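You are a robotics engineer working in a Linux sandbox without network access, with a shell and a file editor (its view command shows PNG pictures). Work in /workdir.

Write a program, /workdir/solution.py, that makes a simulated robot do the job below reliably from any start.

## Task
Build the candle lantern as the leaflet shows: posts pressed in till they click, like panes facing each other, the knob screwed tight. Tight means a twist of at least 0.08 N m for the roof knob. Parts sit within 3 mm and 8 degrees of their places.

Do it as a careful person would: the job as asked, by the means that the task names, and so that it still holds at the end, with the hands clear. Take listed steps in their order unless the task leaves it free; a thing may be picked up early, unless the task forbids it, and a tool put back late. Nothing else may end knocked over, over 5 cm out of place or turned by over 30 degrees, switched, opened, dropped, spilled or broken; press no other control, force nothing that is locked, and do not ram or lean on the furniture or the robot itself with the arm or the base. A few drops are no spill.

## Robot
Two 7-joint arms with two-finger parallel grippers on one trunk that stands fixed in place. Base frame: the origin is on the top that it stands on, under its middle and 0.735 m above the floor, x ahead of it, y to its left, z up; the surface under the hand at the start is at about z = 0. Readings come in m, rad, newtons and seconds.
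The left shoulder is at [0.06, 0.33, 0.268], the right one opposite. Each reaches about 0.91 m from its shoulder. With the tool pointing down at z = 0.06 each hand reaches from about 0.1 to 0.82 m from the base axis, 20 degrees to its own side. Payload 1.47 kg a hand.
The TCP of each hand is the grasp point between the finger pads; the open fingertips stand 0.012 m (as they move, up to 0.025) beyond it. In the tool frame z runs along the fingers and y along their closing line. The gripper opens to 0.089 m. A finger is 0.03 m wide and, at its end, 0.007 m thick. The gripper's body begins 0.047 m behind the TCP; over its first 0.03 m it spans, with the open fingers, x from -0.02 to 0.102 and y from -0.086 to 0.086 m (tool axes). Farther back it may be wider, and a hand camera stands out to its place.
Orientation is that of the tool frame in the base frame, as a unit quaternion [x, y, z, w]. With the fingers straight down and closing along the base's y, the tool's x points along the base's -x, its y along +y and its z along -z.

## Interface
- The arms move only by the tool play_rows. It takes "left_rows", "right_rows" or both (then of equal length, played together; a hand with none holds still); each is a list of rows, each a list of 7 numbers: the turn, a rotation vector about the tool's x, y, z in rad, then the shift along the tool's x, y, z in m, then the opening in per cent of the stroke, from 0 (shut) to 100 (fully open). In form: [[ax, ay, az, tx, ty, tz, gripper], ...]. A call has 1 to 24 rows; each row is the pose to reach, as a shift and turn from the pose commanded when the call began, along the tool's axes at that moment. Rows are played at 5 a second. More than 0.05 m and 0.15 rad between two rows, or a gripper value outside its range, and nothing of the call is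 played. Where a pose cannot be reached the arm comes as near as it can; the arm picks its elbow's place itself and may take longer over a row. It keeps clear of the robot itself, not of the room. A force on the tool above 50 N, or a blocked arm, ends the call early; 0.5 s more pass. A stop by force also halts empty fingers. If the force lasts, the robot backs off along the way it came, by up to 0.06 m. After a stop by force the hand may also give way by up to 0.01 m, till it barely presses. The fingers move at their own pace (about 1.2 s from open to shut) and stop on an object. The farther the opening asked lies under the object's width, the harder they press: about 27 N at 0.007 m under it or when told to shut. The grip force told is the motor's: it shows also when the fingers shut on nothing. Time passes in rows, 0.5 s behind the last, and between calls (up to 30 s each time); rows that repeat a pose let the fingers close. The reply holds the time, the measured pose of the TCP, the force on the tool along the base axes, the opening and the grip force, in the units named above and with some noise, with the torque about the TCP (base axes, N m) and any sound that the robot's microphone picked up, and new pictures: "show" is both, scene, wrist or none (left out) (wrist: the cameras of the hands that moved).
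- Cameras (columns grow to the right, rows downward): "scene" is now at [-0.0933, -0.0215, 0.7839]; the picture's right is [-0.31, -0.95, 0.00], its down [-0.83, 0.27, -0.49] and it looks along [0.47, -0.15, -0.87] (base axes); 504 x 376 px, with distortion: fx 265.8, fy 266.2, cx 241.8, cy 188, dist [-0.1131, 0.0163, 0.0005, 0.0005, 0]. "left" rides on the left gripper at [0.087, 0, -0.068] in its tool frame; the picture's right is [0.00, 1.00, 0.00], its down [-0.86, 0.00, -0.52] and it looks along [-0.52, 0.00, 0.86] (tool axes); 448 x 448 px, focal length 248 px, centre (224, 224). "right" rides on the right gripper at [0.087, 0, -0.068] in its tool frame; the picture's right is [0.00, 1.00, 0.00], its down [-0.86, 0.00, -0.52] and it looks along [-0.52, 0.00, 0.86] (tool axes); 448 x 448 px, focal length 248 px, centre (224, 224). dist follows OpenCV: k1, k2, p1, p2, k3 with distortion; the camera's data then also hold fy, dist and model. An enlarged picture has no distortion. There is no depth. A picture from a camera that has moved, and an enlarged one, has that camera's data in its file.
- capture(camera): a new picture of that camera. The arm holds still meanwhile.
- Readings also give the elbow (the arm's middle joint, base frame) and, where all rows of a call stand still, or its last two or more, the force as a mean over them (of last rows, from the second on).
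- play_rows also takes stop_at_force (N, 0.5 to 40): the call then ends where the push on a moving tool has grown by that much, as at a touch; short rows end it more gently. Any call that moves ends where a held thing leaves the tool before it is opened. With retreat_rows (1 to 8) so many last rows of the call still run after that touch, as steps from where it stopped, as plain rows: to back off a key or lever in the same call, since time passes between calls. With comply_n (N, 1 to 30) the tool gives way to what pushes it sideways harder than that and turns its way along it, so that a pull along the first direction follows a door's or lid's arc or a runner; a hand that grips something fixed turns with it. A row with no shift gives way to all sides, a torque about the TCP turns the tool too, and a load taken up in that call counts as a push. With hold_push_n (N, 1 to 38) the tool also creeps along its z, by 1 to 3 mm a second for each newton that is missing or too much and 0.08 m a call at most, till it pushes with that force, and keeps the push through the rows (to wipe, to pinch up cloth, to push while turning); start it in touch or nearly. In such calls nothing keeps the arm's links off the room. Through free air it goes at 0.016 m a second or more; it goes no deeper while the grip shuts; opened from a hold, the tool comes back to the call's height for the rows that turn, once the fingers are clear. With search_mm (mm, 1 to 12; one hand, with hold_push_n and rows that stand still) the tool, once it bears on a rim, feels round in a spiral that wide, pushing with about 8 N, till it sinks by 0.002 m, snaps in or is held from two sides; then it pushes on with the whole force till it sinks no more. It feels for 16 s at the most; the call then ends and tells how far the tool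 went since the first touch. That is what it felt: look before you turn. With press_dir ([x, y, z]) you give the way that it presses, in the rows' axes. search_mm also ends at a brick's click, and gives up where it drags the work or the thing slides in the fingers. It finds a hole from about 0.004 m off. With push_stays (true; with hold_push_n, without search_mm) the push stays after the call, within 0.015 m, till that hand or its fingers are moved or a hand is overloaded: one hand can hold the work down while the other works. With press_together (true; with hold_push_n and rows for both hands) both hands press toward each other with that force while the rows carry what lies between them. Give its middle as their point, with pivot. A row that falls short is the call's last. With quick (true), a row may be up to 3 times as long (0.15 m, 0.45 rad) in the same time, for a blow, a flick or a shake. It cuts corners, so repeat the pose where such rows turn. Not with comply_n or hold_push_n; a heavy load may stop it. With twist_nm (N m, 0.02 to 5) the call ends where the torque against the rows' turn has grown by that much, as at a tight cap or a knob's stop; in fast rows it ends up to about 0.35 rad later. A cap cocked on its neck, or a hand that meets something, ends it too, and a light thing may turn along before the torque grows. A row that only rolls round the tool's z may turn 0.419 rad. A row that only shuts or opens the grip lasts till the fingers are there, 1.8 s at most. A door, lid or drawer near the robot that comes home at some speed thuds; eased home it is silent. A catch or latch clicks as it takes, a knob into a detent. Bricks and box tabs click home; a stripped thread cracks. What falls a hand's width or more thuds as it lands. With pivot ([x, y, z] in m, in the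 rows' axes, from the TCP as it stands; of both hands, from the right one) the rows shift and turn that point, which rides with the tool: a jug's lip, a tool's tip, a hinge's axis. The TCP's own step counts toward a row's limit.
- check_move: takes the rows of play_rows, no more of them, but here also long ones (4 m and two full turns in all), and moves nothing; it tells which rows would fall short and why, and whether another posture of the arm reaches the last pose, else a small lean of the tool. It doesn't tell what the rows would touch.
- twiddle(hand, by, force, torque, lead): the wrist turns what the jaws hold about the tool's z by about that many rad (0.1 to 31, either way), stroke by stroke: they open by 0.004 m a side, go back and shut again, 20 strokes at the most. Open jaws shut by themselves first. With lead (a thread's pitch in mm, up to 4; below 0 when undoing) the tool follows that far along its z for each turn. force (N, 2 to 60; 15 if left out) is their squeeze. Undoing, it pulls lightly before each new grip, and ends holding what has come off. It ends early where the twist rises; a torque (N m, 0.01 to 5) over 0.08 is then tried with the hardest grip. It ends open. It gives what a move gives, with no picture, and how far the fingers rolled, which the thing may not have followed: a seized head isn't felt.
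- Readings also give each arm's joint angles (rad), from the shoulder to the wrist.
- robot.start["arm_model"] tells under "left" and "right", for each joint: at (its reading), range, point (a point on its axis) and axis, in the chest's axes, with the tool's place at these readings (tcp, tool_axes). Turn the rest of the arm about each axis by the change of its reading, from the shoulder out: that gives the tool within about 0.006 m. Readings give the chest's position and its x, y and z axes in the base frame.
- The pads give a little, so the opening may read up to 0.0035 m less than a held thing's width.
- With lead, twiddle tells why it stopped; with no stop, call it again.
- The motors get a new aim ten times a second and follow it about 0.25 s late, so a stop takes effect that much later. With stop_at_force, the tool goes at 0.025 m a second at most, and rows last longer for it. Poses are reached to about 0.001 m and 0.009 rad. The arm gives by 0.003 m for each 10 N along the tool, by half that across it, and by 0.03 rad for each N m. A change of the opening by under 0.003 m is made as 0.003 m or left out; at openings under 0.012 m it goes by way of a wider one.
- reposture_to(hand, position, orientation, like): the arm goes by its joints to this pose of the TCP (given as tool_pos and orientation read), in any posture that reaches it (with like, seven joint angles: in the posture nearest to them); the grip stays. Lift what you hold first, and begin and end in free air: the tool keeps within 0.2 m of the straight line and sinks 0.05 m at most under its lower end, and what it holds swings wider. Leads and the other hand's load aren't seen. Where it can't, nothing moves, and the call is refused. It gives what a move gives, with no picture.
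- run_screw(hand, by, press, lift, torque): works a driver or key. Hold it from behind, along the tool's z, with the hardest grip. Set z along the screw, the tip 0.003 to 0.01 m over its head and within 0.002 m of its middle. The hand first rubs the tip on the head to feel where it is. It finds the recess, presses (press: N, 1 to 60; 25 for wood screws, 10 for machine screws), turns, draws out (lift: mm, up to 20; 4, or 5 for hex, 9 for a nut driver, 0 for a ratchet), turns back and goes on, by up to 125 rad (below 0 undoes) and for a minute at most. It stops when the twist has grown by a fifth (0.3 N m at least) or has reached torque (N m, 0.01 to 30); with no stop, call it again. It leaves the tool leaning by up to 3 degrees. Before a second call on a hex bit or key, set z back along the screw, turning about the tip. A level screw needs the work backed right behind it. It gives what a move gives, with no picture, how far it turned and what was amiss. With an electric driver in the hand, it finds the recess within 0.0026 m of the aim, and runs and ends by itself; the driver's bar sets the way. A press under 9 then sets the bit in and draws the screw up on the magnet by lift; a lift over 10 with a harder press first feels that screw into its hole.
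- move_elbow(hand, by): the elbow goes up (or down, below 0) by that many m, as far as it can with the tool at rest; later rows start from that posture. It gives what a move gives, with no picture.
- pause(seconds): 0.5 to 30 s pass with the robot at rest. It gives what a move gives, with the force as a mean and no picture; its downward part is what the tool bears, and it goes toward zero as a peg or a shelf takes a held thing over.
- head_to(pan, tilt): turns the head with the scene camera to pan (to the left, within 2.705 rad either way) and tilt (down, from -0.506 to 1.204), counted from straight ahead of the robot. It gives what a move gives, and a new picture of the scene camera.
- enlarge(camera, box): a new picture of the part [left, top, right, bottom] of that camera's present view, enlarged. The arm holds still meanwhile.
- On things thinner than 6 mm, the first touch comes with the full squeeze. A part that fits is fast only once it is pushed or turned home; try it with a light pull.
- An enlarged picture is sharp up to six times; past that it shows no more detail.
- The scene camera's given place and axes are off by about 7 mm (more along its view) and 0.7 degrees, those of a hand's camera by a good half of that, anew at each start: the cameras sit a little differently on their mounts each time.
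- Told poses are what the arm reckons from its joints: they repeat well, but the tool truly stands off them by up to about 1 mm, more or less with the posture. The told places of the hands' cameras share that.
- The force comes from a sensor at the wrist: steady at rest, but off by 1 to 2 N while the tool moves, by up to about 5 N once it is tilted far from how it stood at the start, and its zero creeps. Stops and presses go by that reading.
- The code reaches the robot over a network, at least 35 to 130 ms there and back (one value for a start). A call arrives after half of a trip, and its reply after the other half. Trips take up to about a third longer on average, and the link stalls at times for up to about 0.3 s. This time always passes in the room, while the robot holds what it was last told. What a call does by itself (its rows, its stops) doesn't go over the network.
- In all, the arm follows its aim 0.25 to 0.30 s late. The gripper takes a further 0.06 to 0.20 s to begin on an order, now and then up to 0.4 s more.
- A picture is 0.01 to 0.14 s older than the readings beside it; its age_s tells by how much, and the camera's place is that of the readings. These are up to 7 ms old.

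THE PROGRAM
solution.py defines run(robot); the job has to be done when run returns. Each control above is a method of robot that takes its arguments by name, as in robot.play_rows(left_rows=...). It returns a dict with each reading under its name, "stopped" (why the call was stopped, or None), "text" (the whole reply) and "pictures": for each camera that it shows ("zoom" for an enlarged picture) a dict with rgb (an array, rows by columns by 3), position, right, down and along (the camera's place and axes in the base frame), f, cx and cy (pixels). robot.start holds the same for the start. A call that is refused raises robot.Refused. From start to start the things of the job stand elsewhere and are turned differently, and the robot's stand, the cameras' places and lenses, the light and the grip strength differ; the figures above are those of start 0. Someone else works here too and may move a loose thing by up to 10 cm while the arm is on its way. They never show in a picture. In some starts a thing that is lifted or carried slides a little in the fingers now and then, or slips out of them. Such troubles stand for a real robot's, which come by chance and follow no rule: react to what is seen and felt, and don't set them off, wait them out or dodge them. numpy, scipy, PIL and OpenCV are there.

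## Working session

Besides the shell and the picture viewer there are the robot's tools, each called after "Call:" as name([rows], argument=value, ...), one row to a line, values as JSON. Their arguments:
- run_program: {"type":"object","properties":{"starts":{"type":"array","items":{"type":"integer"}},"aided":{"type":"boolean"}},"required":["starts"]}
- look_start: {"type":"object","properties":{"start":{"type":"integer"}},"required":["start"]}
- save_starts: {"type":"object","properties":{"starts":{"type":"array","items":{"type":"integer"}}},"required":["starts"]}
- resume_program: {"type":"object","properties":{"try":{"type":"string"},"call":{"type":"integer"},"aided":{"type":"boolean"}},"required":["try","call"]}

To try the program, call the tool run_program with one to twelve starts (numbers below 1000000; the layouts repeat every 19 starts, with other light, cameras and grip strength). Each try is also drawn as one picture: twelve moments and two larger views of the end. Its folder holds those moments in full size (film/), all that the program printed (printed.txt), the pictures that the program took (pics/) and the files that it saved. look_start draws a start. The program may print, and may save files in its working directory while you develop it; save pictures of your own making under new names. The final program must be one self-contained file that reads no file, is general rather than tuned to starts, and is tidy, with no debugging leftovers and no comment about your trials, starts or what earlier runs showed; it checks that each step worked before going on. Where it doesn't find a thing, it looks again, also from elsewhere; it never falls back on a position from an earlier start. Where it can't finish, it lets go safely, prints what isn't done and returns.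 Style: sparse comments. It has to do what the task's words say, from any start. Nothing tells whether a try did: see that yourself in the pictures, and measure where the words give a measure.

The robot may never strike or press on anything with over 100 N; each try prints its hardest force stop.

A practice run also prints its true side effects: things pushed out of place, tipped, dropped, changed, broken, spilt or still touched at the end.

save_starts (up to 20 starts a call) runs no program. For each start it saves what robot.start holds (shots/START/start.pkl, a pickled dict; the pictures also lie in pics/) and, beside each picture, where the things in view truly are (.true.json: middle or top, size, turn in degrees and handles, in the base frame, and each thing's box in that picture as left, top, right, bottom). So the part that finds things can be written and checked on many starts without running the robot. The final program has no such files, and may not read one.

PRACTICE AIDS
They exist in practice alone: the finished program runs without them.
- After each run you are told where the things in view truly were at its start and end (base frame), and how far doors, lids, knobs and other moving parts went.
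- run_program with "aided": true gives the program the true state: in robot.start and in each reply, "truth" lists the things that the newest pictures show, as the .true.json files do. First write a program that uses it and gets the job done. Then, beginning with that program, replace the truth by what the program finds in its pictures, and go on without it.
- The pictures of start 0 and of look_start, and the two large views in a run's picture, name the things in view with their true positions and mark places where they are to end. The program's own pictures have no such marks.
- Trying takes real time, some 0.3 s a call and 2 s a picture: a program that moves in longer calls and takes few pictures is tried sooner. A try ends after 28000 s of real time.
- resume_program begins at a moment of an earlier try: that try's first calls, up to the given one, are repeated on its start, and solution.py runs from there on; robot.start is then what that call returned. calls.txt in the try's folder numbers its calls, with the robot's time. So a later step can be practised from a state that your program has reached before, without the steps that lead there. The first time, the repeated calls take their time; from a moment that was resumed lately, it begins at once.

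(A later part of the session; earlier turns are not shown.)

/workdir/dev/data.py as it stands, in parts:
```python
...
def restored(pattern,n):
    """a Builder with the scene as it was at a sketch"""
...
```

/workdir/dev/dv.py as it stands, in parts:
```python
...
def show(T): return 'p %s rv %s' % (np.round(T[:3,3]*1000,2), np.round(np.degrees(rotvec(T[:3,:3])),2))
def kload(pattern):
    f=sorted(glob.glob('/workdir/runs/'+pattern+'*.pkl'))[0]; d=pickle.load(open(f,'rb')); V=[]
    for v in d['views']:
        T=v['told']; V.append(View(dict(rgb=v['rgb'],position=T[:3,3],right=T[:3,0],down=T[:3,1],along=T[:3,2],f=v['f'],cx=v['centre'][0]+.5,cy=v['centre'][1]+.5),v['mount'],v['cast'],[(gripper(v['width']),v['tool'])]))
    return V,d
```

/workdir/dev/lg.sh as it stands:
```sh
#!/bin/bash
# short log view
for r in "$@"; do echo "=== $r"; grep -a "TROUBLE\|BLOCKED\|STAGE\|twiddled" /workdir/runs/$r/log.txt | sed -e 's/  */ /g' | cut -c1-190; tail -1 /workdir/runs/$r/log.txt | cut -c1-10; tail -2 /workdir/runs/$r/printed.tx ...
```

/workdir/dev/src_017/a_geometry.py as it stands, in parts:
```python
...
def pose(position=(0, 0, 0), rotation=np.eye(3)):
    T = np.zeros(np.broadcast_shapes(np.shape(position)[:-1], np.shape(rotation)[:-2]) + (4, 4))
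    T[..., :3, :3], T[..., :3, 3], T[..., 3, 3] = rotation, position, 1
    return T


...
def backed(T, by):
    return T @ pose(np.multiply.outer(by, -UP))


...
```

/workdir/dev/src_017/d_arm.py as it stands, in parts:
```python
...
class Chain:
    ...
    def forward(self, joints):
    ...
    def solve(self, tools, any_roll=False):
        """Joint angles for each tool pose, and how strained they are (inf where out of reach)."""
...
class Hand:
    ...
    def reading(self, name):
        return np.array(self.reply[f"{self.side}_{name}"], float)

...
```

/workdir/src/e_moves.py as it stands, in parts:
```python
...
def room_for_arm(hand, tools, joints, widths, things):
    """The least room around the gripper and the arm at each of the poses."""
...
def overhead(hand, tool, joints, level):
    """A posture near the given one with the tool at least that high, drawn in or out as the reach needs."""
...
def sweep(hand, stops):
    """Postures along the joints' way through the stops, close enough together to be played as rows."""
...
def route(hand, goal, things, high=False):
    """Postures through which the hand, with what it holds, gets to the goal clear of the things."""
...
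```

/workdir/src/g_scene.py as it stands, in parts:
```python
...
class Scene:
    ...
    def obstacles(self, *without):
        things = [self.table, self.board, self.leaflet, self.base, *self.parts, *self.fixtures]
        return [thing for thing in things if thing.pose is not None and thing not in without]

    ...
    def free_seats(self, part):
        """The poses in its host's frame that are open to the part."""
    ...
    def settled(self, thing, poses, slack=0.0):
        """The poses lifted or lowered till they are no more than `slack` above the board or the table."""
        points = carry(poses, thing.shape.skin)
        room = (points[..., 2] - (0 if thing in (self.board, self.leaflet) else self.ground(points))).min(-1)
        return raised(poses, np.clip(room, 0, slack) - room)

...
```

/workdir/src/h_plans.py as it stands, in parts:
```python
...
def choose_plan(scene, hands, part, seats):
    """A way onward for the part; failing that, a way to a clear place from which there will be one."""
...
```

```bash
cd /workdir && cat src/f_kinds.py src/g_scene.py; cat dev/layer.py
```

```text
# ---------------------------------------------------------------- how each part is taken and where it goes

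class Grasps(NamedTuple):
    """Tool poses in a part's frame, with their costs and the part's width between the jaws."""
    tools: np.ndarray
    costs: np.ndarray
    width: float
    squeeze: float


def grasps(width, heights, spins, depths, leans=(0,), squeeze=7):
    """Fingers down the part's axis, spun about it, then leaned about a point `depth` beyond the TCP."""
    tools, costs = zip(*[(pose(UP * height * MM) @ spin(z=angle) @ spin(y=np.pi + lean) @ pose(-UP * depth * MM),
                          2 * abs(lean) + 0.05 * (depth - depths[0]) + 0.01 * abs(height - heights[0]))
                         for height in heights for angle in spins for depth in depths for lean in leans])
    return Grasps(np.array(tools), np.array(costs), width * MM, squeeze * MM)


def both_ways(*angles):
    return [sign * angle for angle in angles for sign in (1, -1)]


def end_to_end(length, depths, cant):
    """Grasps that close along a round part's axis, or `cant` off it."""
    middle = pose(UP * length * MM / 2)
    tools, costs = zip(*[(middle @ spin(z=angle) @ spin(x=QUARTER) @ spin(x=off) @ spin(z=roll)
                          @ pose((aside * MM, 0, -depth * MM)), 0.05 * (depth - depths[0] + abs(aside)))
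                         for angle in circuit(24) for off in (0, -cant, cant) for roll in circuit(2)
                         for depth in depths for aside in (0, -6, 6)])
    return Grasps(np.array(tools), np.array(costs), length * MM, 7 * MM)


class Kind(NamedTuple):
    seats: list         # its places, in the frame of what bears it
    turns: int          # headings in which it fits a seat
    guide: Shape        # what pictures show of the seat's surroundings
    entry: float        # height over the seat at which it begins to go in
    sunk: float         # height under which it surely is in
    upright: Grasps     # grasps to fit it with
    fallen: Grasps      # grasps to stand it up with
    fastening: str = ""
    spare: tuple = ()   # further grasps that only serve to move it


CANDLE_KIND = Kind([pose(UP * BASE_TOP * MM)], 24, BASE, (RING_TOP - BASE_TOP) * MM, 3 * MM,
                   grasps(2 * CANDLE_RADIUS, [12], circuit(24), [19], squeeze=4),
                   grasps(2 * CANDLE_RADIUS, [10], circuit(24), [22, 25], both_ways(0.3, 0.6), squeeze=4))
POST_KIND = Kind(POST_SEATS, 4, BASE, TENON * MM, 6 * MM,
                 grasps(18, [POST_TOP - 57], circuit(4), [12]),
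                 grasps(18, [90, 65], circuit(4), [18, 21, 24, 27], both_ways(0.5, 0.8, 1.05, 1.3, QUARTER)),
                 "press")
PANE_KIND = Kind(PANE_SEATS, 2, FRAME, (SHOULDER - TENON) * MM, 25 * MM,
                 grasps(3, [PANE_TOP - 30, PANE_TOP - 14], circuit(2), [12], [0, *both_ways(0.15, 0.3, 0.45, 0.6)]),
                 grasps(2 * PANE_HALF, [45, 30, 60, 18], both_ways(QUARTER),
                        tip_reach(2 * PANE_HALF * MM) / MM - np.array([10, 6, 3, 0]), both_ways(QUARTER), squeeze=5))
ROOF_KIND = Kind([pose(UP * (BASE_TOP - TENON + SHOULDER) * MM)], 4, FRAME, (POST_TOP - SHOULDER) * MM, 4 * MM,
                 grasps(28, [33], circuit(24), [20]),
                 grasps(28, [35], circuit(24), [22], both_ways(0.3, 0.6)))
KNOB_KIND = Kind([pose(UP * CHIMNEY_TOP * MM)], 24, ROOF, (STUD_TOP - CHIMNEY_TOP) * MM, 8.3 * MM,
                 grasps(2 * KNOB_RADIUS, [20], circuit(24), [16]),
                 grasps(2 * KNOB_RADIUS, [20], circuit(24), [15, 19, 23], both_ways(0.3, 0.55, 0.8, 1.05, 1.4)),
                 "screw", (end_to_end(KNOB_TOP, [16, 19], 0.3),
                           grasps(2 * KNOB_RADIUS, [17], circuit(36), [20, 23], both_ways(2.1, 2.3, 2.5))))


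class Part(Thing):
    def __init__(self, name, shape, kind, host):
        super().__init__(name, shape)
        self.kind, self.host = kind, host
        self.seat = None
        self.fastened = not kind.fastening


# ---------------------------------------------------------------- the scene

class Scene:
    """What is known of the things on the table."""

    def __init__(self, hands):
        self.table = Thing("table", TABLE, pose())
        self.board, self.leaflet, self.base = Thing("board", BOARD), Thing("leaflet", LEAFLET), Thing("base", BASE)
        self.candle = Part("candle", CANDLE, CANDLE_KIND, self.base)
        self.posts = [Part("post", POST, POST_KIND, self.base) for _ in POST_SEATS]
        self.panes = [Part(name, shape, PANE_KIND, self.base)
                      for name, shape in (("orange pane", ORANGE_PANE), ("white pane", WHITE_PANE)) for _ in range(2)]
        self.roof = Part("roof", ROOF, ROOF_KIND, self.base)
        self.knob = Part("knob", KNOB, KNOB_KIND, self.roof)
        self.parts = [self.candle, *self.posts, *self.panes, self.roof, self.knob]
        self.fixtures = [Thing("mast", MAST, pose())]
        self.fixtures += [Thing("arm", ARM_FOOT, pose(hand.chain.shoulder * [1, 1, 0])) for hand in hands]

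    def obstacles(self, *without):
        things = [self.table, self.board, self.leaflet, self.base, *self.parts, *self.fixtures]
        return [thing for thing in things if thing.pose is not None and thing not in without]

    def sights(self, *without):
        """The shapes that can hide something in a picture, with their poses."""
        return [(thing.shape, thing.pose) for thing in self.obstacles(self.table, self.board, *without)
                if not thing.lost]

    def note_holders(self):
        """Adds the cleats, the rack and the stands, which are where the parts in them stand."""
        holders = [(CLEATS, self.base.pose, yaw_of(self.base.pose))]
        holders += [(RACK, post.pose, yaw_of(self.board.pose)) for post in self.posts if not post.lost]
        holders += [(STAND, pane.pose, yaw_of(pane.pose)) for pane in self.panes if not pane.lost]
        for shape, place, yaw in holders:
            if tilt_of(place) < 10 * DEG:
                self.fixtures.append(Thing("holder", shape, flat([*place[:2, 3], BOARD_TOP * MM], yaw)))

    def move_host(self, host, place):
        host.pose = place
        for part in self.parts:
            if part.host is host and part.seat is not None:
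                self.move_host(part, place @ part.seat)

    def free_seats(self, part):
        """The poses in its host's frame that are open to the part."""
        seats = part.kind.seats
        for other in self.parts:
            if other.kind is part.kind and other.seat is not None:
                seats = [seat for seat in seats if norm((seat - other.seat)[:3, 3]) > MM]
                if part in self.panes:
                    alike = other.shape is part.shape
                    seats = [seat for seat in seats if (norm((seat + other.seat)[:2, 3]) < MM) == alike]
        return np.array([seat @ spin(z=angle) for seat in seats for angle in circuit(part.kind.turns)])

    def seat_poses(self, part):
        return [] if part.host.lost else list(part.host.pose @ self.free_seats(part)[::part.kind.turns])

    def seat_under(self, part, begun=False):
        """The free seat that the part is in (or has at least begun to enter), or None."""
        seats = self.free_seats(part)
        here = inverse(part.host.pose) @ part.pose
        point = np.zeros(3) if begun else part.shape.middle
        off = carry(here, point) - carry(seats, point)
        off[:, 2] -= np.clip(off[:, 2], 0, begun * (part.kind.entry - 3 * MM))
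        turned = norm(step_to(seats, here)[:, 3:]) if part.kind.turns < 24 else np.full(len(seats), tilt_of(here))
        k = np.argmin(norm(off) + 0.02 * turned)
        debug('   seat', part.name, begun, 'off %s turned %.1f' % (np.round(off[k] / MM, 1), turned[k] / DEG))
        return seats[k] if norm(off[k]) < 2.5 * MM and turned[k] < (10 if begun else 6) * DEG else None

    def free_spots(self, part):
        """Clear places on the board, near the part."""
        half = BOARD.points.max(0) - part.shape.radius - 0.015
        spots = carry(self.board.pose, [(x, y, BOARD_TOP * MM) for x in np.linspace(-half[0], half[0], 24)
                                        for y in np.linspace(-half[1], half[1], 9)])
        room = np.min([thing.shape.distance(carry(inverse(thing.pose), spots + 5 * MM * UP))
                       for thing in self.obstacles(part, self.table, self.board)], axis=0) - part.shape.radius
        merit = np.where(room > 0.015, np.minimum(room, 0.07) - 0.1 * norm(spots - self.base.middle), -np.inf)
        chosen = []
        while len(chosen) < 4 and np.isfinite(merit.max()):
            chosen.append(spots[merit.argmax()])
            merit[norm(spots - chosen[-1]) < 0.1] = -np.inf
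        return chosen

    def ground(self, points):
        if self.board.lost:
            return np.zeros(points.shape[:-1])
        over = np.abs(carry(inverse(self.board.pose), points)[..., :2]) < BOARD.points.max(0)[:2]
        return BOARD_TOP * MM * over.all(-1)

    def settled(self, thing, poses, slack=0.0):
        """The poses lifted or lowered till they are no more than `slack` above the board or the table."""
        points = carry(poses, thing.shape.skin)
        room = (points[..., 2] - (0 if thing in (self.board, self.leaflet) else self.ground(points))).min(-1)
        return raised(poses, np.clip(room, 0, slack) - room)

    def guesses(self, thing, evidence, area, slack):
        """A few unlike poses within the area that the colours suggest, on the board and off it."""
        shape = thing.shape
        stride = np.clip(np.ptp(shape.points[:, 0]) / 6, 5 * MM, 30 * MM)
        grid = np.array([(x, y, z) for x in np.arange(*area[:, 0], stride) for y in np.arange(*area[:, 1], stride)
                         for z in np.arange(0, slack + MM, 0.02)])
        for level in np.unique(self.ground(grid)):
            spots, poses = grid[self.ground(grid) == level] + level * UP, []
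            for rest in shape.rests:
                origin = -carry(rest, shape.middle) * [1, 1, 0] - UP * carry(rest, shape.points)[:, 2].min()
                tried = shifted(rest, spots + origin)
                poses += list(tried[np.argsort(-evidence.rate(tried, 13)[0])[:60]])
            poses = np.array(poses)
            gains, middles = evidence.rate(poses)[0], carry(poses, shape.middle)
            least = max(0, gains.max() / 2)
            for _ in range(8 if thing is self.knob else 4):
                k = gains.argmax()
                if gains[k] <= least:
                    break
                yield poses[k]
                alike = poses[:, :3, 2] @ poses[k, :3, 2] > 0.6
                gains[alike & (norm(middles - middles[k]) < 0.7 * shape.radius)] = 0

    def credit(self, thing, T, views):
        """Below 1 for a pose that is mostly hidden; 0 for one inside another thing."""
        shape, others = thing.shape, self.sights(thing)
        inner = carry(T, shape.middle + 0.6 * (shape.skin - shape.middle))
        if any((other.distance(carry(inverse(place), inner)) < -MM).mean() > 0.4 for other, place in others
               if other not in (CLEATS, RACK, STAND, LEAFLET)):
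            return 0
        seen, whole = (sum(len(visible_edges(view, shape, T, view.camera, hiding)) for view in views)
                       for hiding in (others, ()))
        return min(1, 2 * seen / max(whole, 1))

    def find(self, thing, views, area=WORK_AREA, slack=0.0, hints=(), least_support=0.15):
        """Looks for the thing in the views; returns whether it is there."""
        shape, others = thing.shape, self.sights(thing)
        evidence = Evidence(views, shape, others)
        loose = thing in self.parts
        reach = np.clip(shape.radius / 5, 4 * MM, 20 * MM)
        spreads = [(reach, reach, 0, 0, 0, 0.2)] + [(reach, reach, 3 * MM, 0.2, 0.2, 0.2)] * loose
        doubt = [max(2, shape.radius / MM / 12)] * 2 + [2 * loose, 4 * loose, 4 * loose, 4]
        guesses = [evidence.improve(T, spread, lambda poses: self.settled(thing, poses, slack))
                   for T in self.guesses(thing, evidence, area, slack) for spread in spreads]
        best, most = None, 0
        for T in [*hints, *guesses]:
            T, support = refine(views, shape, T, doubt, others)
            support *= self.credit(thing, T, views)
            gain, seen = np.ravel(evidence.rate(T[None]))
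            merit = support ** 2 * (gain + 0.2 * shape.radius ** 2)
            debug('     find', thing.name, show(T), 'gain %.0f ratio %.2f support %.2f' % (gain * 1e6, gain / (seen + 1e-9), support), level=2)
            if gain >= 0.05 * seen and support > least_support and merit > most:
                best, most = T, merit
                debug(None, _B.update(support=support))
        if best is not None:
            if thing in self.panes and tilt_of(best) > 20 * DEG and hangs_down(views, best):
                best = best @ pose(PANE_TOP * MM * UP) @ spin(y=np.pi)
            thing.pose, thing.lost = self.settled(thing, best, np.inf), False
            debug('   found', thing.name, show(thing.pose), 'support %.2f' % _B['support'], versus(thing))
        sketch('find_' + thing.name, views, [(shape, best)], others)
        return best is not None




# ---- DEV LAYER
import pickle as _pickle, time as _time
np.set_printoptions(precision=3, suppress=True, linewidth=200)
_B = {}
def watch(builder): _B['b'] = builder; _B['n'] = 0; _B['log'] = open('log.txt', 'w'); _B['t0'] = _time.time(); _B['hook'](builder) if 'hook' in _B else None
def _now(): return max(float(h.reply['time']) for h in _B['b'].hands) if 'b' in _B else 0
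def show(T): return 'p %s rv %s' % (np.round(T[:3, 3] * 1000, 1), np.round(np.degrees(rotvec(T[:3, :3])), 1))
def debug(*a, level=1):
    if a[0] is None: return
    if 'log' in _B: print('%4d %4d' % (_now(), _time.time() - _B['t0']), *a, file=_B['log'], flush=True)
    elif level <= _B.get('level', 1): print(*a)
_NAMES = {'candle': 'red candle', 'orange pane': 'orange lantern pane', 'white pane': 'white lantern pane', 'roof': 'lantern roof', 'post': 'lantern post', 'knob': 'roof knob', 'base': 'lantern base'}
def versus(thing):
    if 'b' not in _B: return ''
    r = max((h.reply for h in _B['b'].hands), key=lambda r: r['time']); T = r.get('truth') or []
    T = T['things'] if isinstance(T, dict) else T
    c = [t for t in T if t['name'] == _NAMES.get(thing.name)]
    if not c: return ''
    t = min(c, key=lambda t: norm(np.array(t['centre']) - thing.middle))
    return 'TRUE off %s tilt %s' % (np.round((thing.middle - t['centre']) * 1000, 1), t['tilt'])
def sketch(tag, views, items, others):
    if 'b' not in _B or len(views) > 3: return
    ims = []
    for v in views:
        im = (255 * (v.rgb / 255.) ** 0.7).astype(np.uint8).copy()
        for (shape, T), col in zip(items, ((0, 255, 255), (255, 0, 255))):
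            if T is None: continue
            for u in v.project(carry(T, shape.at[visible_edges(v, shape, T, v.camera, list(others) + [i for i in items if i[0] is not shape and i[1] is not None])])):
                cv2.circle(im, tuple(np.round(u * 8).astype(int)), 6, col, -1, cv2.LINE_AA, 3)
        ims.append(im)
    _B['n'] += 1; name = 'k%03d_%s' % (_B['n'], tag.replace(' ', '_'))
    cv2.imwrite(name + '.jpg', np.hstack(ims)[..., ::-1])
    sc = _B['b'].scene
    _pickle.dump(dict(views=[dict(rgb=v.rgb, told=v.told, mount=v.mount.copy(), cast=v.cast.copy(), f=v.f, centre=v.centre, tool=v.covers[0][1], covers=len(v.covers), width=[h.width for h in _B['b'].hands if h.mount is v.mount][0]) for v in views],
                      poses=[T for _, T in items], scene=[(t.pose, t.lost, getattr(t, 'seat', None)) for t in [sc.board, sc.leaflet, sc.base, *sc.parts]],
                      hands=[{k: x for k, x in h.reply.items() if k != 'pictures'} for h in _B['b'].hands]), open(name + '.pkl', 'wb'))
    debug('      sketch', name)
```

```bash
cd /workdir && cat src/c_vision.py; dev/lg.sh 019_start46; ls runs | tail -30
```

```text
# ---------------------------------------------------------------- pictures

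BOARD_GREEN = np.array([-0.34, 0.0, -0.14])
WORK_AREA = np.array([(0.04, -0.4), (0.95, 0.39)])


def ramp(value, low, high):
    return np.clip((value - low) / (high - low), 0, 1)


def colour_cast(views):
    """A camera's colour error, judged by the board's green."""
    pixels = np.log(np.concatenate([view.soft.reshape(-1, 3) for view in views]) + 4)
    hues = pixels - pixels[:, 1:2]
    green = (hues[:, 0] < -0.12) & (hues[:, 2] < 0.03) & (pixels[:, 1] > np.log(45))
    return np.median(hues[green], axis=0) - BOARD_GREEN if green.sum() > 500 else np.zeros(3)


class View:
    """A picture with its camera. `mount` and `cast` are that camera's corrections, shared by all its views."""

    def __init__(self, picture, mount, cast, covers=()):
        self.rgb = np.asarray(picture["rgb"])
        axes = np.array([picture[k] for k in ("right", "down", "along")], float).T
        self.told = pose(picture["position"], Rotation.from_matrix(axes).as_matrix())
        self.mount, self.cast, self.covers = mount, cast, list(covers)
        self.f = float(picture["f"])
        self.centre = np.array([picture["cx"], picture["cy"]], float) - 0.5
        self.size = np.array(self.rgb.shape[1::-1])
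        self.soft = cv2.GaussianBlur(self.rgb.astype(np.float32), (0, 0), 0.7)

    @property
    def camera(self):
        return self.told @ self.mount

    def colours(self):
        """For each of the kit's colours, how much each pixel is of it, from 0 to 1."""
        r, g, b = np.moveaxis(np.log(self.soft + 4) - self.cast.astype(np.float32), -1, 0)
        warm, cool, light = r - g, b - g, np.exp(g)
        green = ramp(-warm, 0.12, 0.22)
        yellow = ramp(-cool - 0.6 * np.maximum(warm - 0.35, 0), 0.42, 0.6)
        red = ramp(warm, 0.4, 0.55) * ramp(cool, -0.06, 0)
        glare = ramp(warm + 0.9 * cool, 0.05, 0.11) * ramp(warm, 0.08, 0.13) * ramp(light, 75, 95)
        brown = np.maximum(ramp(warm, 0.3, 0.4), glare) * (1 - red) * (1 - yellow)
        paper = ramp(-warm, -0.2, -0.13) * (1 - green) * (1 - glare) * ramp(light, 45, 65)
        white = paper * ramp(-cool, 0.01, 0.05)
        either = np.maximum.reduce([yellow, red, brown]) / 2
        return dict(green=np.maximum(green, np.maximum(either, paper / 2)), paper=np.maximum(paper, either),
                    yellow=yellow, red=red, brown=brown, white=white)

    def work_area(self):
        pixels = np.moveaxis(np.mgrid[:self.size[1], :self.size[0]][::-1], 0, -1)
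        rays = np.dstack([pixels - self.centre, np.full(self.size[::-1], self.f)]) @ self.camera[:3, :3].T
        ground = self.camera[:2, 3] + rays[..., :2] * self.camera[2, 3] / np.maximum(-rays[..., 2:], 1e-6)
        return ((ground > WORK_AREA[0]) & (ground < WORK_AREA[1])).all(-1)

    def pixel(self, local):
        return local[..., :2] / np.maximum(local[..., 2:], 5 * MM) * self.f + self.centre

    def project(self, points):
        return self.pixel(carry(inverse(self.camera), points))

    def contains(self, pixels, margin=0):
        return ((pixels >= margin) & (pixels <= self.size - 1 - margin)).all(-1)

    def uncovered(self, others):
        """1 where the picture shows the work area, and neither the gripper nor one of the others; else 0."""
        mask = self.work_area.astype(np.uint8)
        for shape, place in self.covers + list(others):
            for solid in shape.solids:
                local = carry(inverse(self.camera) @ place, solid.points)
                if local[:, 2].max() > 0.03:
                    outline = cv2.convexHull(self.pixel(local).round().astype(np.int32))
                    cv2.fillConvexPoly(mask, outline, 0)
                    cv2.polylines(mask, [outline], True, 0, int(2 + self.f * 3 * MM / max(local[:, 2].mean(), 0.1)))
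        mask[int(self.centre[1] + 0.6 * self.f):] = 0
        return mask


def visible_edges(view, shape, T, camera, others):
    eye = carry(inverse(T), camera[:3, 3])
    sight = unit(eye - shape.at)
    facing1, facing2 = (sight * shape.n1).sum(1) > 0, (sight * shape.n2).sum(1) > 0
    local = carry(inverse(camera) @ T, shape.at)
    index = np.flatnonzero(((facing1 != facing2) | (facing1 & shape.crease)) & (local[:, 2] > 0.02)
                           & view.contains(view.pixel(local), 3)
                           & (np.abs((sight * shape.tangent).sum(1)) < 0.985))
    index = index[~blocked(eye, shape.at[index], shape.solids, -0.05 * MM)]
    for other, place in view.covers + list(others):
        to_other = inverse(place) @ T
        points = shape.at[index] + 1.5 * MM * sight[index]
        index = index[~blocked(carry(to_other, eye), carry(to_other, points), other.solids, 0.4 * MM)]
    return index


def edge_peaks(view, pixels, normals, reach, count=6):
    """The strongest colour steps along each normal: their offsets in pixels and strengths from 0 to 1."""
    steps = np.arange(-reach - 2, reach + 3)
    line = pixels[:, None] + steps[None, :, None] * normals[:, None]
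    along = normals[:, None, ::-1] * [1, -1]
    profile = 0
    for side in (-3, -1.5, 0, 1.5, 3):
        grid = (line + side * along).astype(np.float32)
        profile = profile + cv2.remap(view.soft, grid, None, cv2.INTER_LINEAR, borderMode=cv2.BORDER_REPLICATE) / 5
    step = profile[:, 2:] - profile[:, :-2]
    light = step.mean(-1, keepdims=True)
    slope = np.sqrt(light[..., 0] ** 2 + 4 * ((step - light) ** 2).sum(-1))
    before, here, after = slope[:, :-2], slope[:, 1:-1], slope[:, 2:]
    floor = np.maximum(0.05 * (profile[:, 2:-2].mean(-1) + 12), 2.5 * np.percentile(slope, 30))
    strength = np.where((here >= before) & (here > after), here ** 2 / (here ** 2 + floor ** 2), 0)
    offset = steps[2:-2] + np.clip(0.5 * (before - after) / np.minimum(before - 2 * here + after, -1e-3), -1, 1)
    best = np.argsort(-strength * (1 - 0.3 * np.abs(steps[2:-2]) / reach), axis=1)[:, :count]
    return np.take_along_axis(offset, best, 1), np.take_along_axis(strength, best, 1)


def fit_edges(views, shape, place, sigma, others=(), rounds=3, starts=40):
    """Finds the parameters that lay the shape's edges on the pictures' edges.

    place(x, view) gives the shape's pose and the camera's; x is 0 +- sigma beforehand.
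    Returns x and the share of the edges that the pictures bear out.
    """
    sigma = np.array(sigma, float)
    size = len(sigma)
    x, support = np.zeros(size), 0.0
    random = np.random.default_rng(0)
    for spread in [1.0, 0.3, 0.1, 0.05, 0.05][:rounds]:
        rows = []
        for view in views:
            T, camera = place(x * sigma, view)
            index = visible_edges(view, shape, T, camera, others)
            if len(index) == 0:
                continue
            at, M = shape.at[index], inverse(camera) @ T
            pixels = view.pixel(carry(M, at))
            normals = unit(view.pixel(carry(M, at + 1e-4 * shape.tangent[index])) - pixels)[:, ::-1] * [1, -1]
            slopes = []
            for step in 0.01 * np.eye(size):
                T, camera = place((x + step) * sigma, view)
                slopes.append(((view.pixel(carry(inverse(camera) @ T, at)) - pixels) * normals).sum(1) / 0.01)
            J = np.array(slopes).T
            reach = int(np.clip(2.5 * spread * np.percentile(norm(J), 80), 5, 70))
            blur = np.maximum(0.7, 0.12 * MM * view.f / carry(M, at)[:, 2])
            rows.append((J, blur, *edge_peaks(view, pixels, normals, reach)))
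        if sum(len(r[0]) for r in rows) < 4:
            return x * sigma, 0.0
        J, blur, offset, strength = (np.concatenate(r).astype(np.float32) for r in zip(*rows))
        trust = min(1.0, 60 / len(J))
        steps = random.normal(size=(starts if spread > 0.2 else 6, size)) * spread
        steps[0] = 0
        pairs = (J[:, :, None] * J[:, None, :]).reshape(len(J), -1)
        for wide in (0.3, 0.2, 0.14, 0.1, 0.07, 0.04, 0.02, 0.01, 0, 0):
            width = blur + wide * spread * norm(J)
            miss = (offset - (steps.astype(np.float32) @ J.T)[..., None]) / width[:, None]
            match = strength / (1 + miss ** 2 / 2) ** 2
            nearest = match.argmax(-1)
            weight = match.max(-1) * trust / width ** 2
            target = offset[np.arange(len(J)), nearest]
            system = (weight @ pairs).reshape(-1, size, size) + np.eye(size)
            steps = np.linalg.solve(system, ((weight * target) @ J - x)[..., None])[..., 0]
        score = match.max(-1).sum(1) * trust - ((x + steps) ** 2).sum(1) / 2
        best = score.argmax()
        x, support = x + steps[best], float(match[best].max(-1).mean())
    return x * sigma, support


def refine(views, shape, T, sigma, others=(), **options):
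    """The pose near T that the pictures show; sigma is its doubt in mm and degrees."""
    doubt = np.r_[np.array(sigma[:3]) * MM, np.radians(sigma[3:])]
    x, support = fit_edges(views, shape, lambda x, view: (nudged(T, x, shape.middle), view.camera),
                           doubt + 1e-6, others, **options)
    return nudged(T, x, shape.middle), support


def calibrate(views, mount, base, others):
    """Corrects a camera's mount by views of the base from several sides; returns the base's pose and the support."""
    for doubt, starts in ((1.0, 200), (0.5, 100), (0.2, 40)):
        def moved(x):
            return nudged(base, np.r_[x[:3], 0, 0, x[3]])

        def remounted(x):
            return pose(x[4:7], turn(x[7:]))

        sigma = doubt * np.r_[[5 * MM] * 3, DEG, [6 * MM] * 3, [0.6 * DEG] * 3]
        x, support = fit_edges(views, BASE, lambda x, view: (moved(x), view.camera @ remounted(x)), sigma, others,
                               starts=starts)
        base, mount[:] = moved(x), mount @ remounted(x)
    return base, support


def measure_hold(views, side_view, shape, tool, held, width, firm):
    """The pose of a held shape in the tool's frame. It may have slid down, and may have shifted and turned too."""
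    pads, down = carry(inverse(held), (0, 0, 0.012)), -tool[2, :3]
    depth = tip_reach(width) - carry(held, shape.points)[:, 2].min()

    def hold(x, slid):
        return shifted(nudged(held, x[:6], pads), (x[6] + slid) * down)

    def place(slid, x, view):
        return tool @ hold(x, slid), view.camera @ pose((*x[7:], 0)) if view is side_view else view.camera

    best, most = held, 0.2
    for slid in np.arange(2 * MM, depth, 10 * MM):
        for shift, swing, cost in (((0.7, 0.3, 0.5), (0.4, 0.7, 0.4), 0), ((3, 0.6, 2), (3, 5, 1.5), 0.1 * firm)):
            sigma = np.r_[np.multiply(shift, MM), np.radians(swing), 5 * MM, 1.5 * MM, 1.5 * MM]
            x, support = fit_edges(views + [side_view] * bool(side_view), shape, functools.partial(place, slid), sigma,
                                   starts=80)
            merit = support - cost - 0.02 * (slid > 5 * MM)
            debug('     hold', np.round((x + slid * np.eye(9)[6]) / ([MM] * 3 + [DEG] * 3 + [MM] * 3), 2), 'support %.2f' % support, level=2)
            if merit > most:
                best, most = hold(x, slid), merit
                debug(None, _B.update(hold=(np.round((x + slid * np.eye(9)[6]) / ([MM] * 3 + [DEG] * 3 + [MM] * 3), 2), 'support %.2f %.2f' % (support, merit))))
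    debug('   in hand', _B.get('part'), *_B['hold'], level=2)
    return best


def hangs_down(views, pane):
    """Whether the pose of a pane has it upside down: by the slant of its leaves if it has any, else by its tilt."""
    x, z = np.meshgrid(np.arange(-23.5, 24), np.arange(20.5, PANE_TOP - 20))
    face = carry(pane, MM * np.dstack([x, 0 * x, z]))
    slant, contrast = 0, 1e-9
    for view in views:
        up, across = np.gradient(cv2.remap(view.soft[..., 0].copy(), view.project(face).astype(np.float32), None,
                                           cv2.INTER_LINEAR))
        slant, contrast = slant + (np.sign(x) * up * across).sum(), contrast + (up ** 2 + across ** 2).sum()
    debug('   slant %.2f' % (slant / contrast))
    return slant / contrast > 0.08 * pane[2, 2]


class Evidence:
    """Rates poses of a shape by how much of its colours they cover in some views."""

    def __init__(self, views, shape, others):
        self.views, self.shape = views, shape
        self.places, self.normals, colours, self.area = shape.surface(400)
        names, self.layer = np.unique(colours, return_inverse=True)
        self.maps = []
        for view in views:
            layers, bare = [], view.uncovered(others)
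            for name in names:
                alike = [(other, place) for other, place in others if other.colours & {name, None}]
                layers.append(np.maximum(2 * view.colours[name] - 1, -1.0 * bare) * view.uncovered(alike))
            self.maps.append(np.pad(layers, ((0, 0), (1, 1), (1, 1))))

    def rate(self, poses, every=1):
        """The area that agrees less the area that doesn't, and the area seen, summed over the views."""
        places, normals, layer = self.places[::every], self.normals[::every], self.layer[::every]
        gain, seen = np.zeros((2, len(poses)))
        for view, layers in zip(self.views, self.maps):
            M = (inverse(view.camera) @ poses).astype(np.float32)
            R, at = M[:, :3, :3], M[:, :3, 3]
            x, y, z = (R[:, k] @ places.T.astype(np.float32) + at[:, k, None] for k in range(3))
            facing = np.maximum(0, -np.einsum("nij,ni->nj", R, unit(carry(M, self.shape.middle))) @ normals.T)
            scale = view.f / np.maximum(z, 5 * MM)
            columns, rows = ((v * scale + c + 1.5).clip(0, n + 1).astype(int)
                             for v, c, n in zip((x, y), view.centre, view.size))
            value = layers[layer, rows, columns] * facing
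            gain += value.sum(1)
            seen += np.abs(value).sum(1)
        return gain * self.area * every, seen * self.area * every

    def improve(self, T, spread, settle):
        """Climbs from T by random steps that shrink; `settle` keeps the tried poses out of the top."""
        random = np.random.default_rng(0)
        best = T[None]
        for scale in np.geomspace(1, 0.08, 14):
            steps = random.normal(size=(120, 6)) * spread * scale * (random.random((120, 6)) < 0.6)
            tried = np.r_[best, settle(nudged(best[np.arange(120) % len(best)], steps, self.shape.middle))]
            best = tried[np.argsort(-self.rate(tried)[0])[:5]]
        return best[0]


=== 019_start46
 915 24 plan knob left cost 9.27 STAGE p [ 3.4 19.6 5.4] rv [ 51.5 43.2 -89.8] -> table p [286.6 -88.8 28.3] rv [ 38.3 113.1 83.8]
 915 24 TROUBLE the left hand has no clear way to [ 0.34 -0.08 0.08]
 935 47 plan knob left cost 9.30 STAGE p [ 3.4 19.6 5.4] rv [ 41.4 -49.3 72.2] -> table p [ 220.7 -126.6 28.4] rv [100.9 -33.3 -40.4]
 935 47 TROUBLE the left hand has no clear way to [ 0.34 -0.08 0.08]
 955 71 plan knob left cost 9.24 STAGE p [ 3.4 19.6 5.4] rv [ 41.4 -49.3 72.2] -> table p [ 220.6 -126.6 28.4] rv [100.9 -33.3 -40.3]
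 955 72 TROUBLE the left hand has no clear way to [ 0.34 -0.08 0.08]
1029 136 plan knob right cost 9.11 STAGE p [ 6.8 18.7 5.4] rv [ 36.3 -51.8 63.2] -> table p [283. -74.4 28.4] rv [86.7 65.6 52.6]
1108 203 plan knob left cost 8.36 STAGE p [-5.2 19.3 31.4] rv [104.1 -79.9 60.3] -> table p [ 209.6 -136.9 9. ] rv [0. 0. 0.]
1241 355 twiddled [-0.002 -0.003 0.011] ['fingers rolled: 10.001', 'strokes: 5']
1283 420 twiddled [-0. -0. 0.002] ['fingers rolled: 10.001', 'strokes: 5']
1324 483 twiddled [ 0. -0.001 0.002] ['fingers rolled: 10.001', 'strokes: 4']
1371 553 twiddled [ 0.001 -0.001 0. ] ['fingers rolled: 7.261', 'strokes: 5', 'stopped: the twist at the wrist rose to the torque asked for']
1386 579 twiddled [-0.001 0. 0. ] ['fingers rolled: 0.017', 'strokes: 2', 'stopped: the twist at the wrist rose to the torque asked for']
1389  581 
Trying again: the left hand has no clear way to [ 0.34 -0.08  0.08].
The lantern is built.
015_start26
015_start27
015_start30
015_start32
015_start37
016_start21
016_start22
016_start23
016_start24
016_start25
016_start26
016_start28
016_start29
016_start30
016_start31
016_start32
016_start34
017_start20
017_start33
017_start35
017_start36
017_start38
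017_start39
017_start46
017_start52
017_start54
017_start56
017_start57
017_start65
019_start46
```

```bash
cd /workdir && cat dev/data.py dev/t15.py; ls runs/019_start46 | head -50; sed -n 1,40p runs/019_start46/log.txt | cut -c1-220
```

```text
from dv import *
RUNS={13:'011_start13',**{n:'012_start%d'%n for n in (0,7,8,11,15,18,1,17)}}
def truth(n):
    out={}
    for cam in ('scene','left','right'):
        for t in __import__('json').load(open(f'/workdir/shots/{n%19}/pics/000_{cam}.true.json'))['things']: out[(t['name'],tuple(np.round(t['centre'],2)))]=t
    return list(out.values())
def views(n,kind,M):
    return [load(f'{RUNS[n]}/{h}_{kind}{k}',M[h],h) for h in M for k in range(3 if kind=='s' else 5)]
def calibrate0(V,B,M):
    for sg,r in (([.004]*3+[.01]+[.005]*3+[.008]*3,4),([.001]*3+[.003]+[.001]*3+[.002]*3,3)):
        x,s=fit_edges(V,BASE,lambda x,v:(nudged(B,np.r_[x[:3],0,0,x[3]]),v.camera@pose(x[4:7],turn(x[7:]))),sg,rounds=r)
        B=nudged(B,np.r_[x[:3],0,0,x[3]]); M[:]=M@pose(x[4:7],turn(x[7:]))
    return B,s
if __name__=='__main__':
    cal={}
    for n in RUNS:
        M={h:np.eye(4) for h in ('left','right')}
        for h in M:
            t=time.time(); B,s=calibrate0(views(n,'c',{h:M[h]}),flat([0.46+0.05*(n==0)+0.003,-0.034,0.009]),M[h]); print(n,h,show(B),show(M[h]),round(s,2),round(time.time()-t,1))
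        cal[n]=M
    pickle.dump(cal,open('cal.pkl','wb'))
    save([v.rgb for v in views(13,'s',M)+views(17,'s',M)],cols=4)
SHEET=[(x,y+dy,z+dz) for x in (-210,210) for y,z in ((-96.5,5),(51,264)) for dy,dz in ((0,0),(1.8,-0.9))]
def world(n):
    out=[]
    for t in truth(n):
        nm=t['name']; c=np.array(t['centre']); yaw=np.radians(t['yaw'])
        sh={'red candle':CANDLE,'orange lantern pane':ORANGE_PANE,'white lantern pane':WHITE_PANE,'lantern roof':ROOF,'lantern post':POST,'roof knob':KNOB,'lantern base':BASE}.get(nm)
        if sh is None: continue
        out.append((nm,sh,flat(c-[0,0,t['size'][2]/2],yaw),t['tilt']))
    return out
def balanced(n,M):
    S,C=[],[]
    for h in M:
        s=views(n,'s',{h:M[h]}); c=views(n,'c',{h:M[h]}); cast=colour_cast(s)
        for v in s+c: v.cast=cast
        S+=s; C+=c
    return S,C
def classes(v,others=()):
    cols=dict(green=(0,90,0),yellow=(255,220,0),red=(255,0,0),brown=(255,0,255),white=(120,200,255))
    im=sum(v.colours[k][...,None]*np.array(c) for k,c in cols.items())
    return (np.clip(im,0,255)*(0.35+0.65*v.uncovered(others))[...,None]).astype(np.uint8)

class FakeRobot:
    class Refused(Exception): pass
    def __init__(s,n): s.start=pickle.load(open(f'/workdir/shots/{n%19}/start.pkl','rb'))
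def surveyed(n):
    f=f'/workdir/dev/sv{n}.pkl'; b=Builder(FakeRobot(n)); sc=b.scene
    L=[sc.board,sc.leaflet,sc.roof,sc.base,*sc.posts,*sc.panes,sc.candle,sc.knob]
    if not os.path.exists(f):
        S,C=balanced(n,pickle.load(open('/workdir/dev/cal2.pkl','rb'))[n])
        for t in L: sc.find(t,S)
        pickle.dump([t.pose for t in L],open(f,'wb'))
    for t,p in zip(L,pickle.load(open(f,'rb'))): t.pose,t.lost=p,p is None
    sc.note_holders(); return b
def restored(pattern,n):
    """a Builder with the scene as it was at a sketch"""
    V,d=kload(pattern); b=Builder(FakeRobot(n)); sc=b.scene
    first=kload(pattern.split('/')[0]+'/k001')[1]
    L=[sc.board,sc.leaflet,sc.base,*sc.parts]
    for t,(p,lost,seat) in zip(L,first['scene']): t.pose,t.lost=p,lost
    sc.note_holders()
    for t,(p,lost,seat) in zip(L,d['scene']):
        t.pose,t.lost=p,lost
        if t in sc.parts: t.seat=seat; t.fastened|=seat is not None
    for h,r in zip(b.hands,d['hands']): h.reply=r
    b.unseen=[]
    return b,V,d
def why(b,part,tools,widths,top=4):
  sc=b.scene
  for h in b.hands:
    j,s=h.chain.solve(tools); r=room_for_arm(h,tools,j,widths,sc.obstacles(part)); o=np.argsort(-np.where(np.isfinite(s),r,-1))[:top]
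    print(h.side,'reachable',np.isfinite(s).sum(),'of',len(s),'best room',(r[o]*1000).round(1),'strain',s[o].round(2),'tool z',tools[o[0],:3,2].round(2),'x',tools[o[0],:3,0].round(2))
    for th in sc.obstacles(part):
        r=room_for_arm(h,tools[o],j[o],widths,[th])
        if r.min()<0.004: print('     ',th.name,(r*1000).round(1))
from data import *
import sys
for n in map(int,sys.argv[1:]):
    b=surveyed(n); sc=b.scene; b.hands[0].parked=True; print('=====',n)
    for part in sc.parts:
        t=time.time(); v=[vantage(sc,h,part,0.16+part.shape.radius,[])[0] for h in b.hands]; t1=time.time()
        try: p=choose_plan(sc,b.hands,part,sc.free_seats(part))
        except Trouble as e: print(e); break
        print(part.name,np.round(v,2),p.hand.side,'%.2f'%p.cost,p.aim,p.opening,show(p.grasp),'->',show(p.place),'t %.1f %.1f'%(t1-t,time.time()-t1))
        for h in b.hands: h.parked=h is not p.hand
        part.seat=p.place; part.pose=p.host.pose@p.place
calls.txt
film
film.png
k001_find_knob.jpg
k001_find_knob.pkl
k002_find_knob.jpg
k002_find_knob.pkl
k003_find_knob.jpg
k003_find_knob.pkl
k004_find_knob.jpg
k004_find_knob.pkl
k005_confirm_knob.jpg
k005_confirm_knob.pkl
k006_hand_knob.jpg
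k006_hand_knob.pkl
k007_find_knob.jpg
k007_find_knob.pkl
k008_confirm_knob.jpg
k008_confirm_knob.pkl
k009_hand_knob.jpg
k009_hand_knob.pkl
k010_find_knob.jpg
k010_find_knob.pkl
k011_confirm_knob.jpg
k011_confirm_knob.pkl
k012_hand_knob.jpg
k012_hand_knob.pkl
k013_confirm_knob.jpg
k013_confirm_knob.pkl
log.txt
pics
printed.txt
solution.py
 894    0 PART candle 
 894    0 PART post 
 894    0 PART post 
 894    0 PART post 
 894    0 PART post 
 894    0 PART orange pane 
 894    0 PART orange pane 
 894    0 PART white pane 
 894    0 PART white pane 
 894    0 PART roof 
 894    0 PART knob 
 915   15      find knob p [ 362.4 -109.4   11. ] rv [ 8.   4.1 35.2] gain 864 ratio 0.56 support 0.21
 915   15      find knob p [356.8 -93.3  22.5] rv [86.2 19.3 20.9] gain 954 ratio 0.64 support 0.19
 915   15      find knob p [359.3 -92.8  21.1] rv [84.1  5.1 23.2] gain 932 ratio 0.62 support 0.19
 915   15      find knob p [ 382.7 -106.6   22.4] rv [ 72.6 -61.3 -63.5] gain 998 ratio 0.69 support 0.19
 915   15      find knob p [ 381.8 -109.7   22.3] rv [ 66.2 -68.4 -69.5] gain 915 ratio 0.62 support 0.19
 915   15      find knob p [ 366.7 -118.    38.4] rv [  34.  -169.8  -45.6] gain 894 ratio 0.62 support 0.54
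 915   15      find knob p [ 366.7 -118.    38.4] rv [  29.6 -169.9  -45.3] gain 899 ratio 0.63 support 0.53
 915   15      find knob p [ 351.2 -100.    21.8] rv [82.3 41.6 42. ] gain 795 ratio 0.53 support 0.12
 915   16      find knob p [ 350.2 -110.7   32.2] rv [126.8  45.4  79.2] gain 859 ratio 0.61 support 0.17
 915   16      find knob p [ 365.1 -109.8    9.4] rv [ 4.4 -1.1 31.3] gain 870 ratio 0.55 support 0.18
 915   16      find knob p [ 364.9 -100.4   13.6] rv [43.   1.3 -0.7] gain 974 ratio 0.67 support 0.18
 915   16      find knob p [ 367.5 -100.    38.3] rv [152.6 -15.9 -10.4] gain 738 ratio 0.53 support 0.15
 915   16      find knob p [ 363.8 -104.4   41.1] rv [167.   25.7  -1.4] gain 788 ratio 0.54 support 0.17
 915   16      find knob p [ 368.2 -126.9   22.3] rv [  12.5 -123.  -119.3] gain 779 ratio 0.52 support 0.15
 915   16      find knob p [ 366.2 -122.1   35.5] rv [   0.9 -160.1  -68.7] gain 895 ratio 0.65 support 0.22
 915   16    found knob p [ 366.7 -118.    38.9] rv [  34.  -169.8  -45.6] support 0.54 TRUE off [-1.1  0.5  0.4] tilt 151
 915   16       sketch k001_find_knob
 915   16    seat knob True off [ -92.3  -88.4 -132.1] turned 150.5
 915   16    plans fit 0.01 [None, None]
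 915   16    plans fit 0.004 [None, None]
 915   16    plans set down 0.01 [None, None]
 915   16    plans set down 0.004 [None, None]
 915   17    plans set down 0.01 [None, None]
 915   17    plans set down 0.004 [None, None]
 915   17    plans set down 0.01 [None, None]
 915   17    plans set down 0.004 [None, None]
 915   17    plans set down 0.01 [None, None]
 915   17    plans set down 0.004 [None, None]
 915   20    plans set down 0.01 [None, None]
```

```bash
cd /workdir/dev && cat > t30.py <<'E'
from data import *
import dv
b,V,d=restored('019_start46/k001',46); sc=b.scene
first=kload('017_start46/k001')[1]
knob=sc.knob; knob.pose=sc.settled(knob,d['poses'][0],np.inf); knob.lost=False
print([ (t.name) for t in sc.fixtures])
plan=choose_plan(sc,b.hands,knob,sc.free_seats(knob))
h=plan.hand; print(h.side,show(plan.grasp),plan.opening,plan.run_up, show(h.tool), h.reading('joint angles'))
goal=backed(knob.pose@plan.grasp,plan.run_up); print(show(goal),goal[:3,2],goal[:3,0])
h.opening=plan.opening
things=sc.obstacles()
(start,end),strain=h.chain.solve(np.array([h.tool,goal])); print(start,end)
for level in (None,0.14,0.2,0.25,0.3,0.36,0.42):
    stops=[start,end] if level is None else [start,overhead(h,h.tool,start,level),overhead(h,goal,end,level),end]
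    path=sweep(h,stops); tools=h.chain.forward(path)[0]
    print(level)
    for th in things:
        r=room_for_arm(h,tools,path,[h.width,h.opening],[th])
        if r.min()<0.012: print('   ',th.name,(r*1000).round(0)[-10:], (r.min()*1000).round(1))
try: route(h,goal,things)
except Trouble as e: print(e)
E
python3 t30.py
```

```text
['mast', 'arm', 'arm', 'holder', 'holder', 'holder', 'holder', 'holder', 'holder', 'holder', 'holder', 'holder']
left p [ 3.45 19.55  5.39] rv [ 51.53  43.24 -89.83] 0.036000000000000004 0.045 p [ 340.5 -118.2  108. ] rv [-63.41 150.44  -4.29] [ 0.871  0.318  0.244  2.037 -0.52   0.792 -0.874]
p [338.61 -83.82  81.28] rv [141.74 -85.83  47.43] [ 0.3843 -0.3823 -0.8403] [ 0.3554 -0.7788  0.5168]
[ 1.101   0.3069  0.      2.0454 -0.4226  0.7604 -0.9385] [ 0.8425  0.2246  0.      2.3484 -1.6782  0.0328  1.4223]
None
    post [17. 14. 10.  5. -2. -7. -3.  3. 11. 11.] -7.0
    orange pane [25. 22. 17. 12.  5.  3.  9. 15. 20. 20.] 2.9
    white pane [29. 25. 22. 16. 10.  4.  6. 12. 20. 20.] 3.8
    roof [ 8.  5.  1. -6. -5. -6. -5.  3.  9.  9.] -5.9
0.14
    post [ 7.  6.  9. 12. 16. 16. 12. 12. 11. 11.] 6.3
    roof [2. 4. 2. 4. 8. 8. 5. 7. 9. 9.] 0.1
0.2
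    post [40. 40. 40. 36. 25. 16.  9.  8. 11. 11.] 8.5
    roof [36. 36. 36. 27. 19.  7.  0.  4.  9.  9.] 0.0
0.25
    post [40. 40. 40. 32. 20. 11.  4.  6. 11. 11.] 4.0
    white pane [40. 40. 40. 38. 25. 17. 12. 14. 20. 20.] 11.9
    roof [40. 40. 40. 27. 14.  7. -4.  0.  9.  9.] -4.0
0.3
    post [40. 40. 40. 34. 20.  9.  2.  2. 11. 11.] 1.6
    orange pane [40. 40. 40. 40. 29. 22. 10. 14. 20. 20.] 10.1
    white pane [40. 40. 40. 40. 29. 18.  7. 10. 20. 20.] 7.4
    roof [40. 40. 37. 29. 16.  1. -4. -3.  9.  9.] -3.9
0.36
    post [40. 40. 40. 35. 18.  7. -3.  0. 11. 11.] -2.6
    orange pane [40. 40. 40. 40. 24. 15.  7. 12. 20. 20.] 7.1
    white pane [40. 40. 40. 40. 27. 14.  5.  9. 20. 20.] 4.9
    roof [40. 40. 40. 27. 13. -2. -4. -3.  9.  9.] -3.6
0.42
    post [40. 40. 40. 40. 20.  7. -5. -2. 11. 11.] -4.8
    orange pane [40. 40. 40. 40. 26. 13.  5. 11. 20. 20.] 4.6
    white pane [40. 40. 40. 40. 28. 17.  2.  7. 20. 20.] 1.7
    roof [40. 40. 40. 31. 15.  0. -4. -4.  9.  9.] -3.8
the left hand has no clear way to [ 0.34 -0.08  0.08]
```

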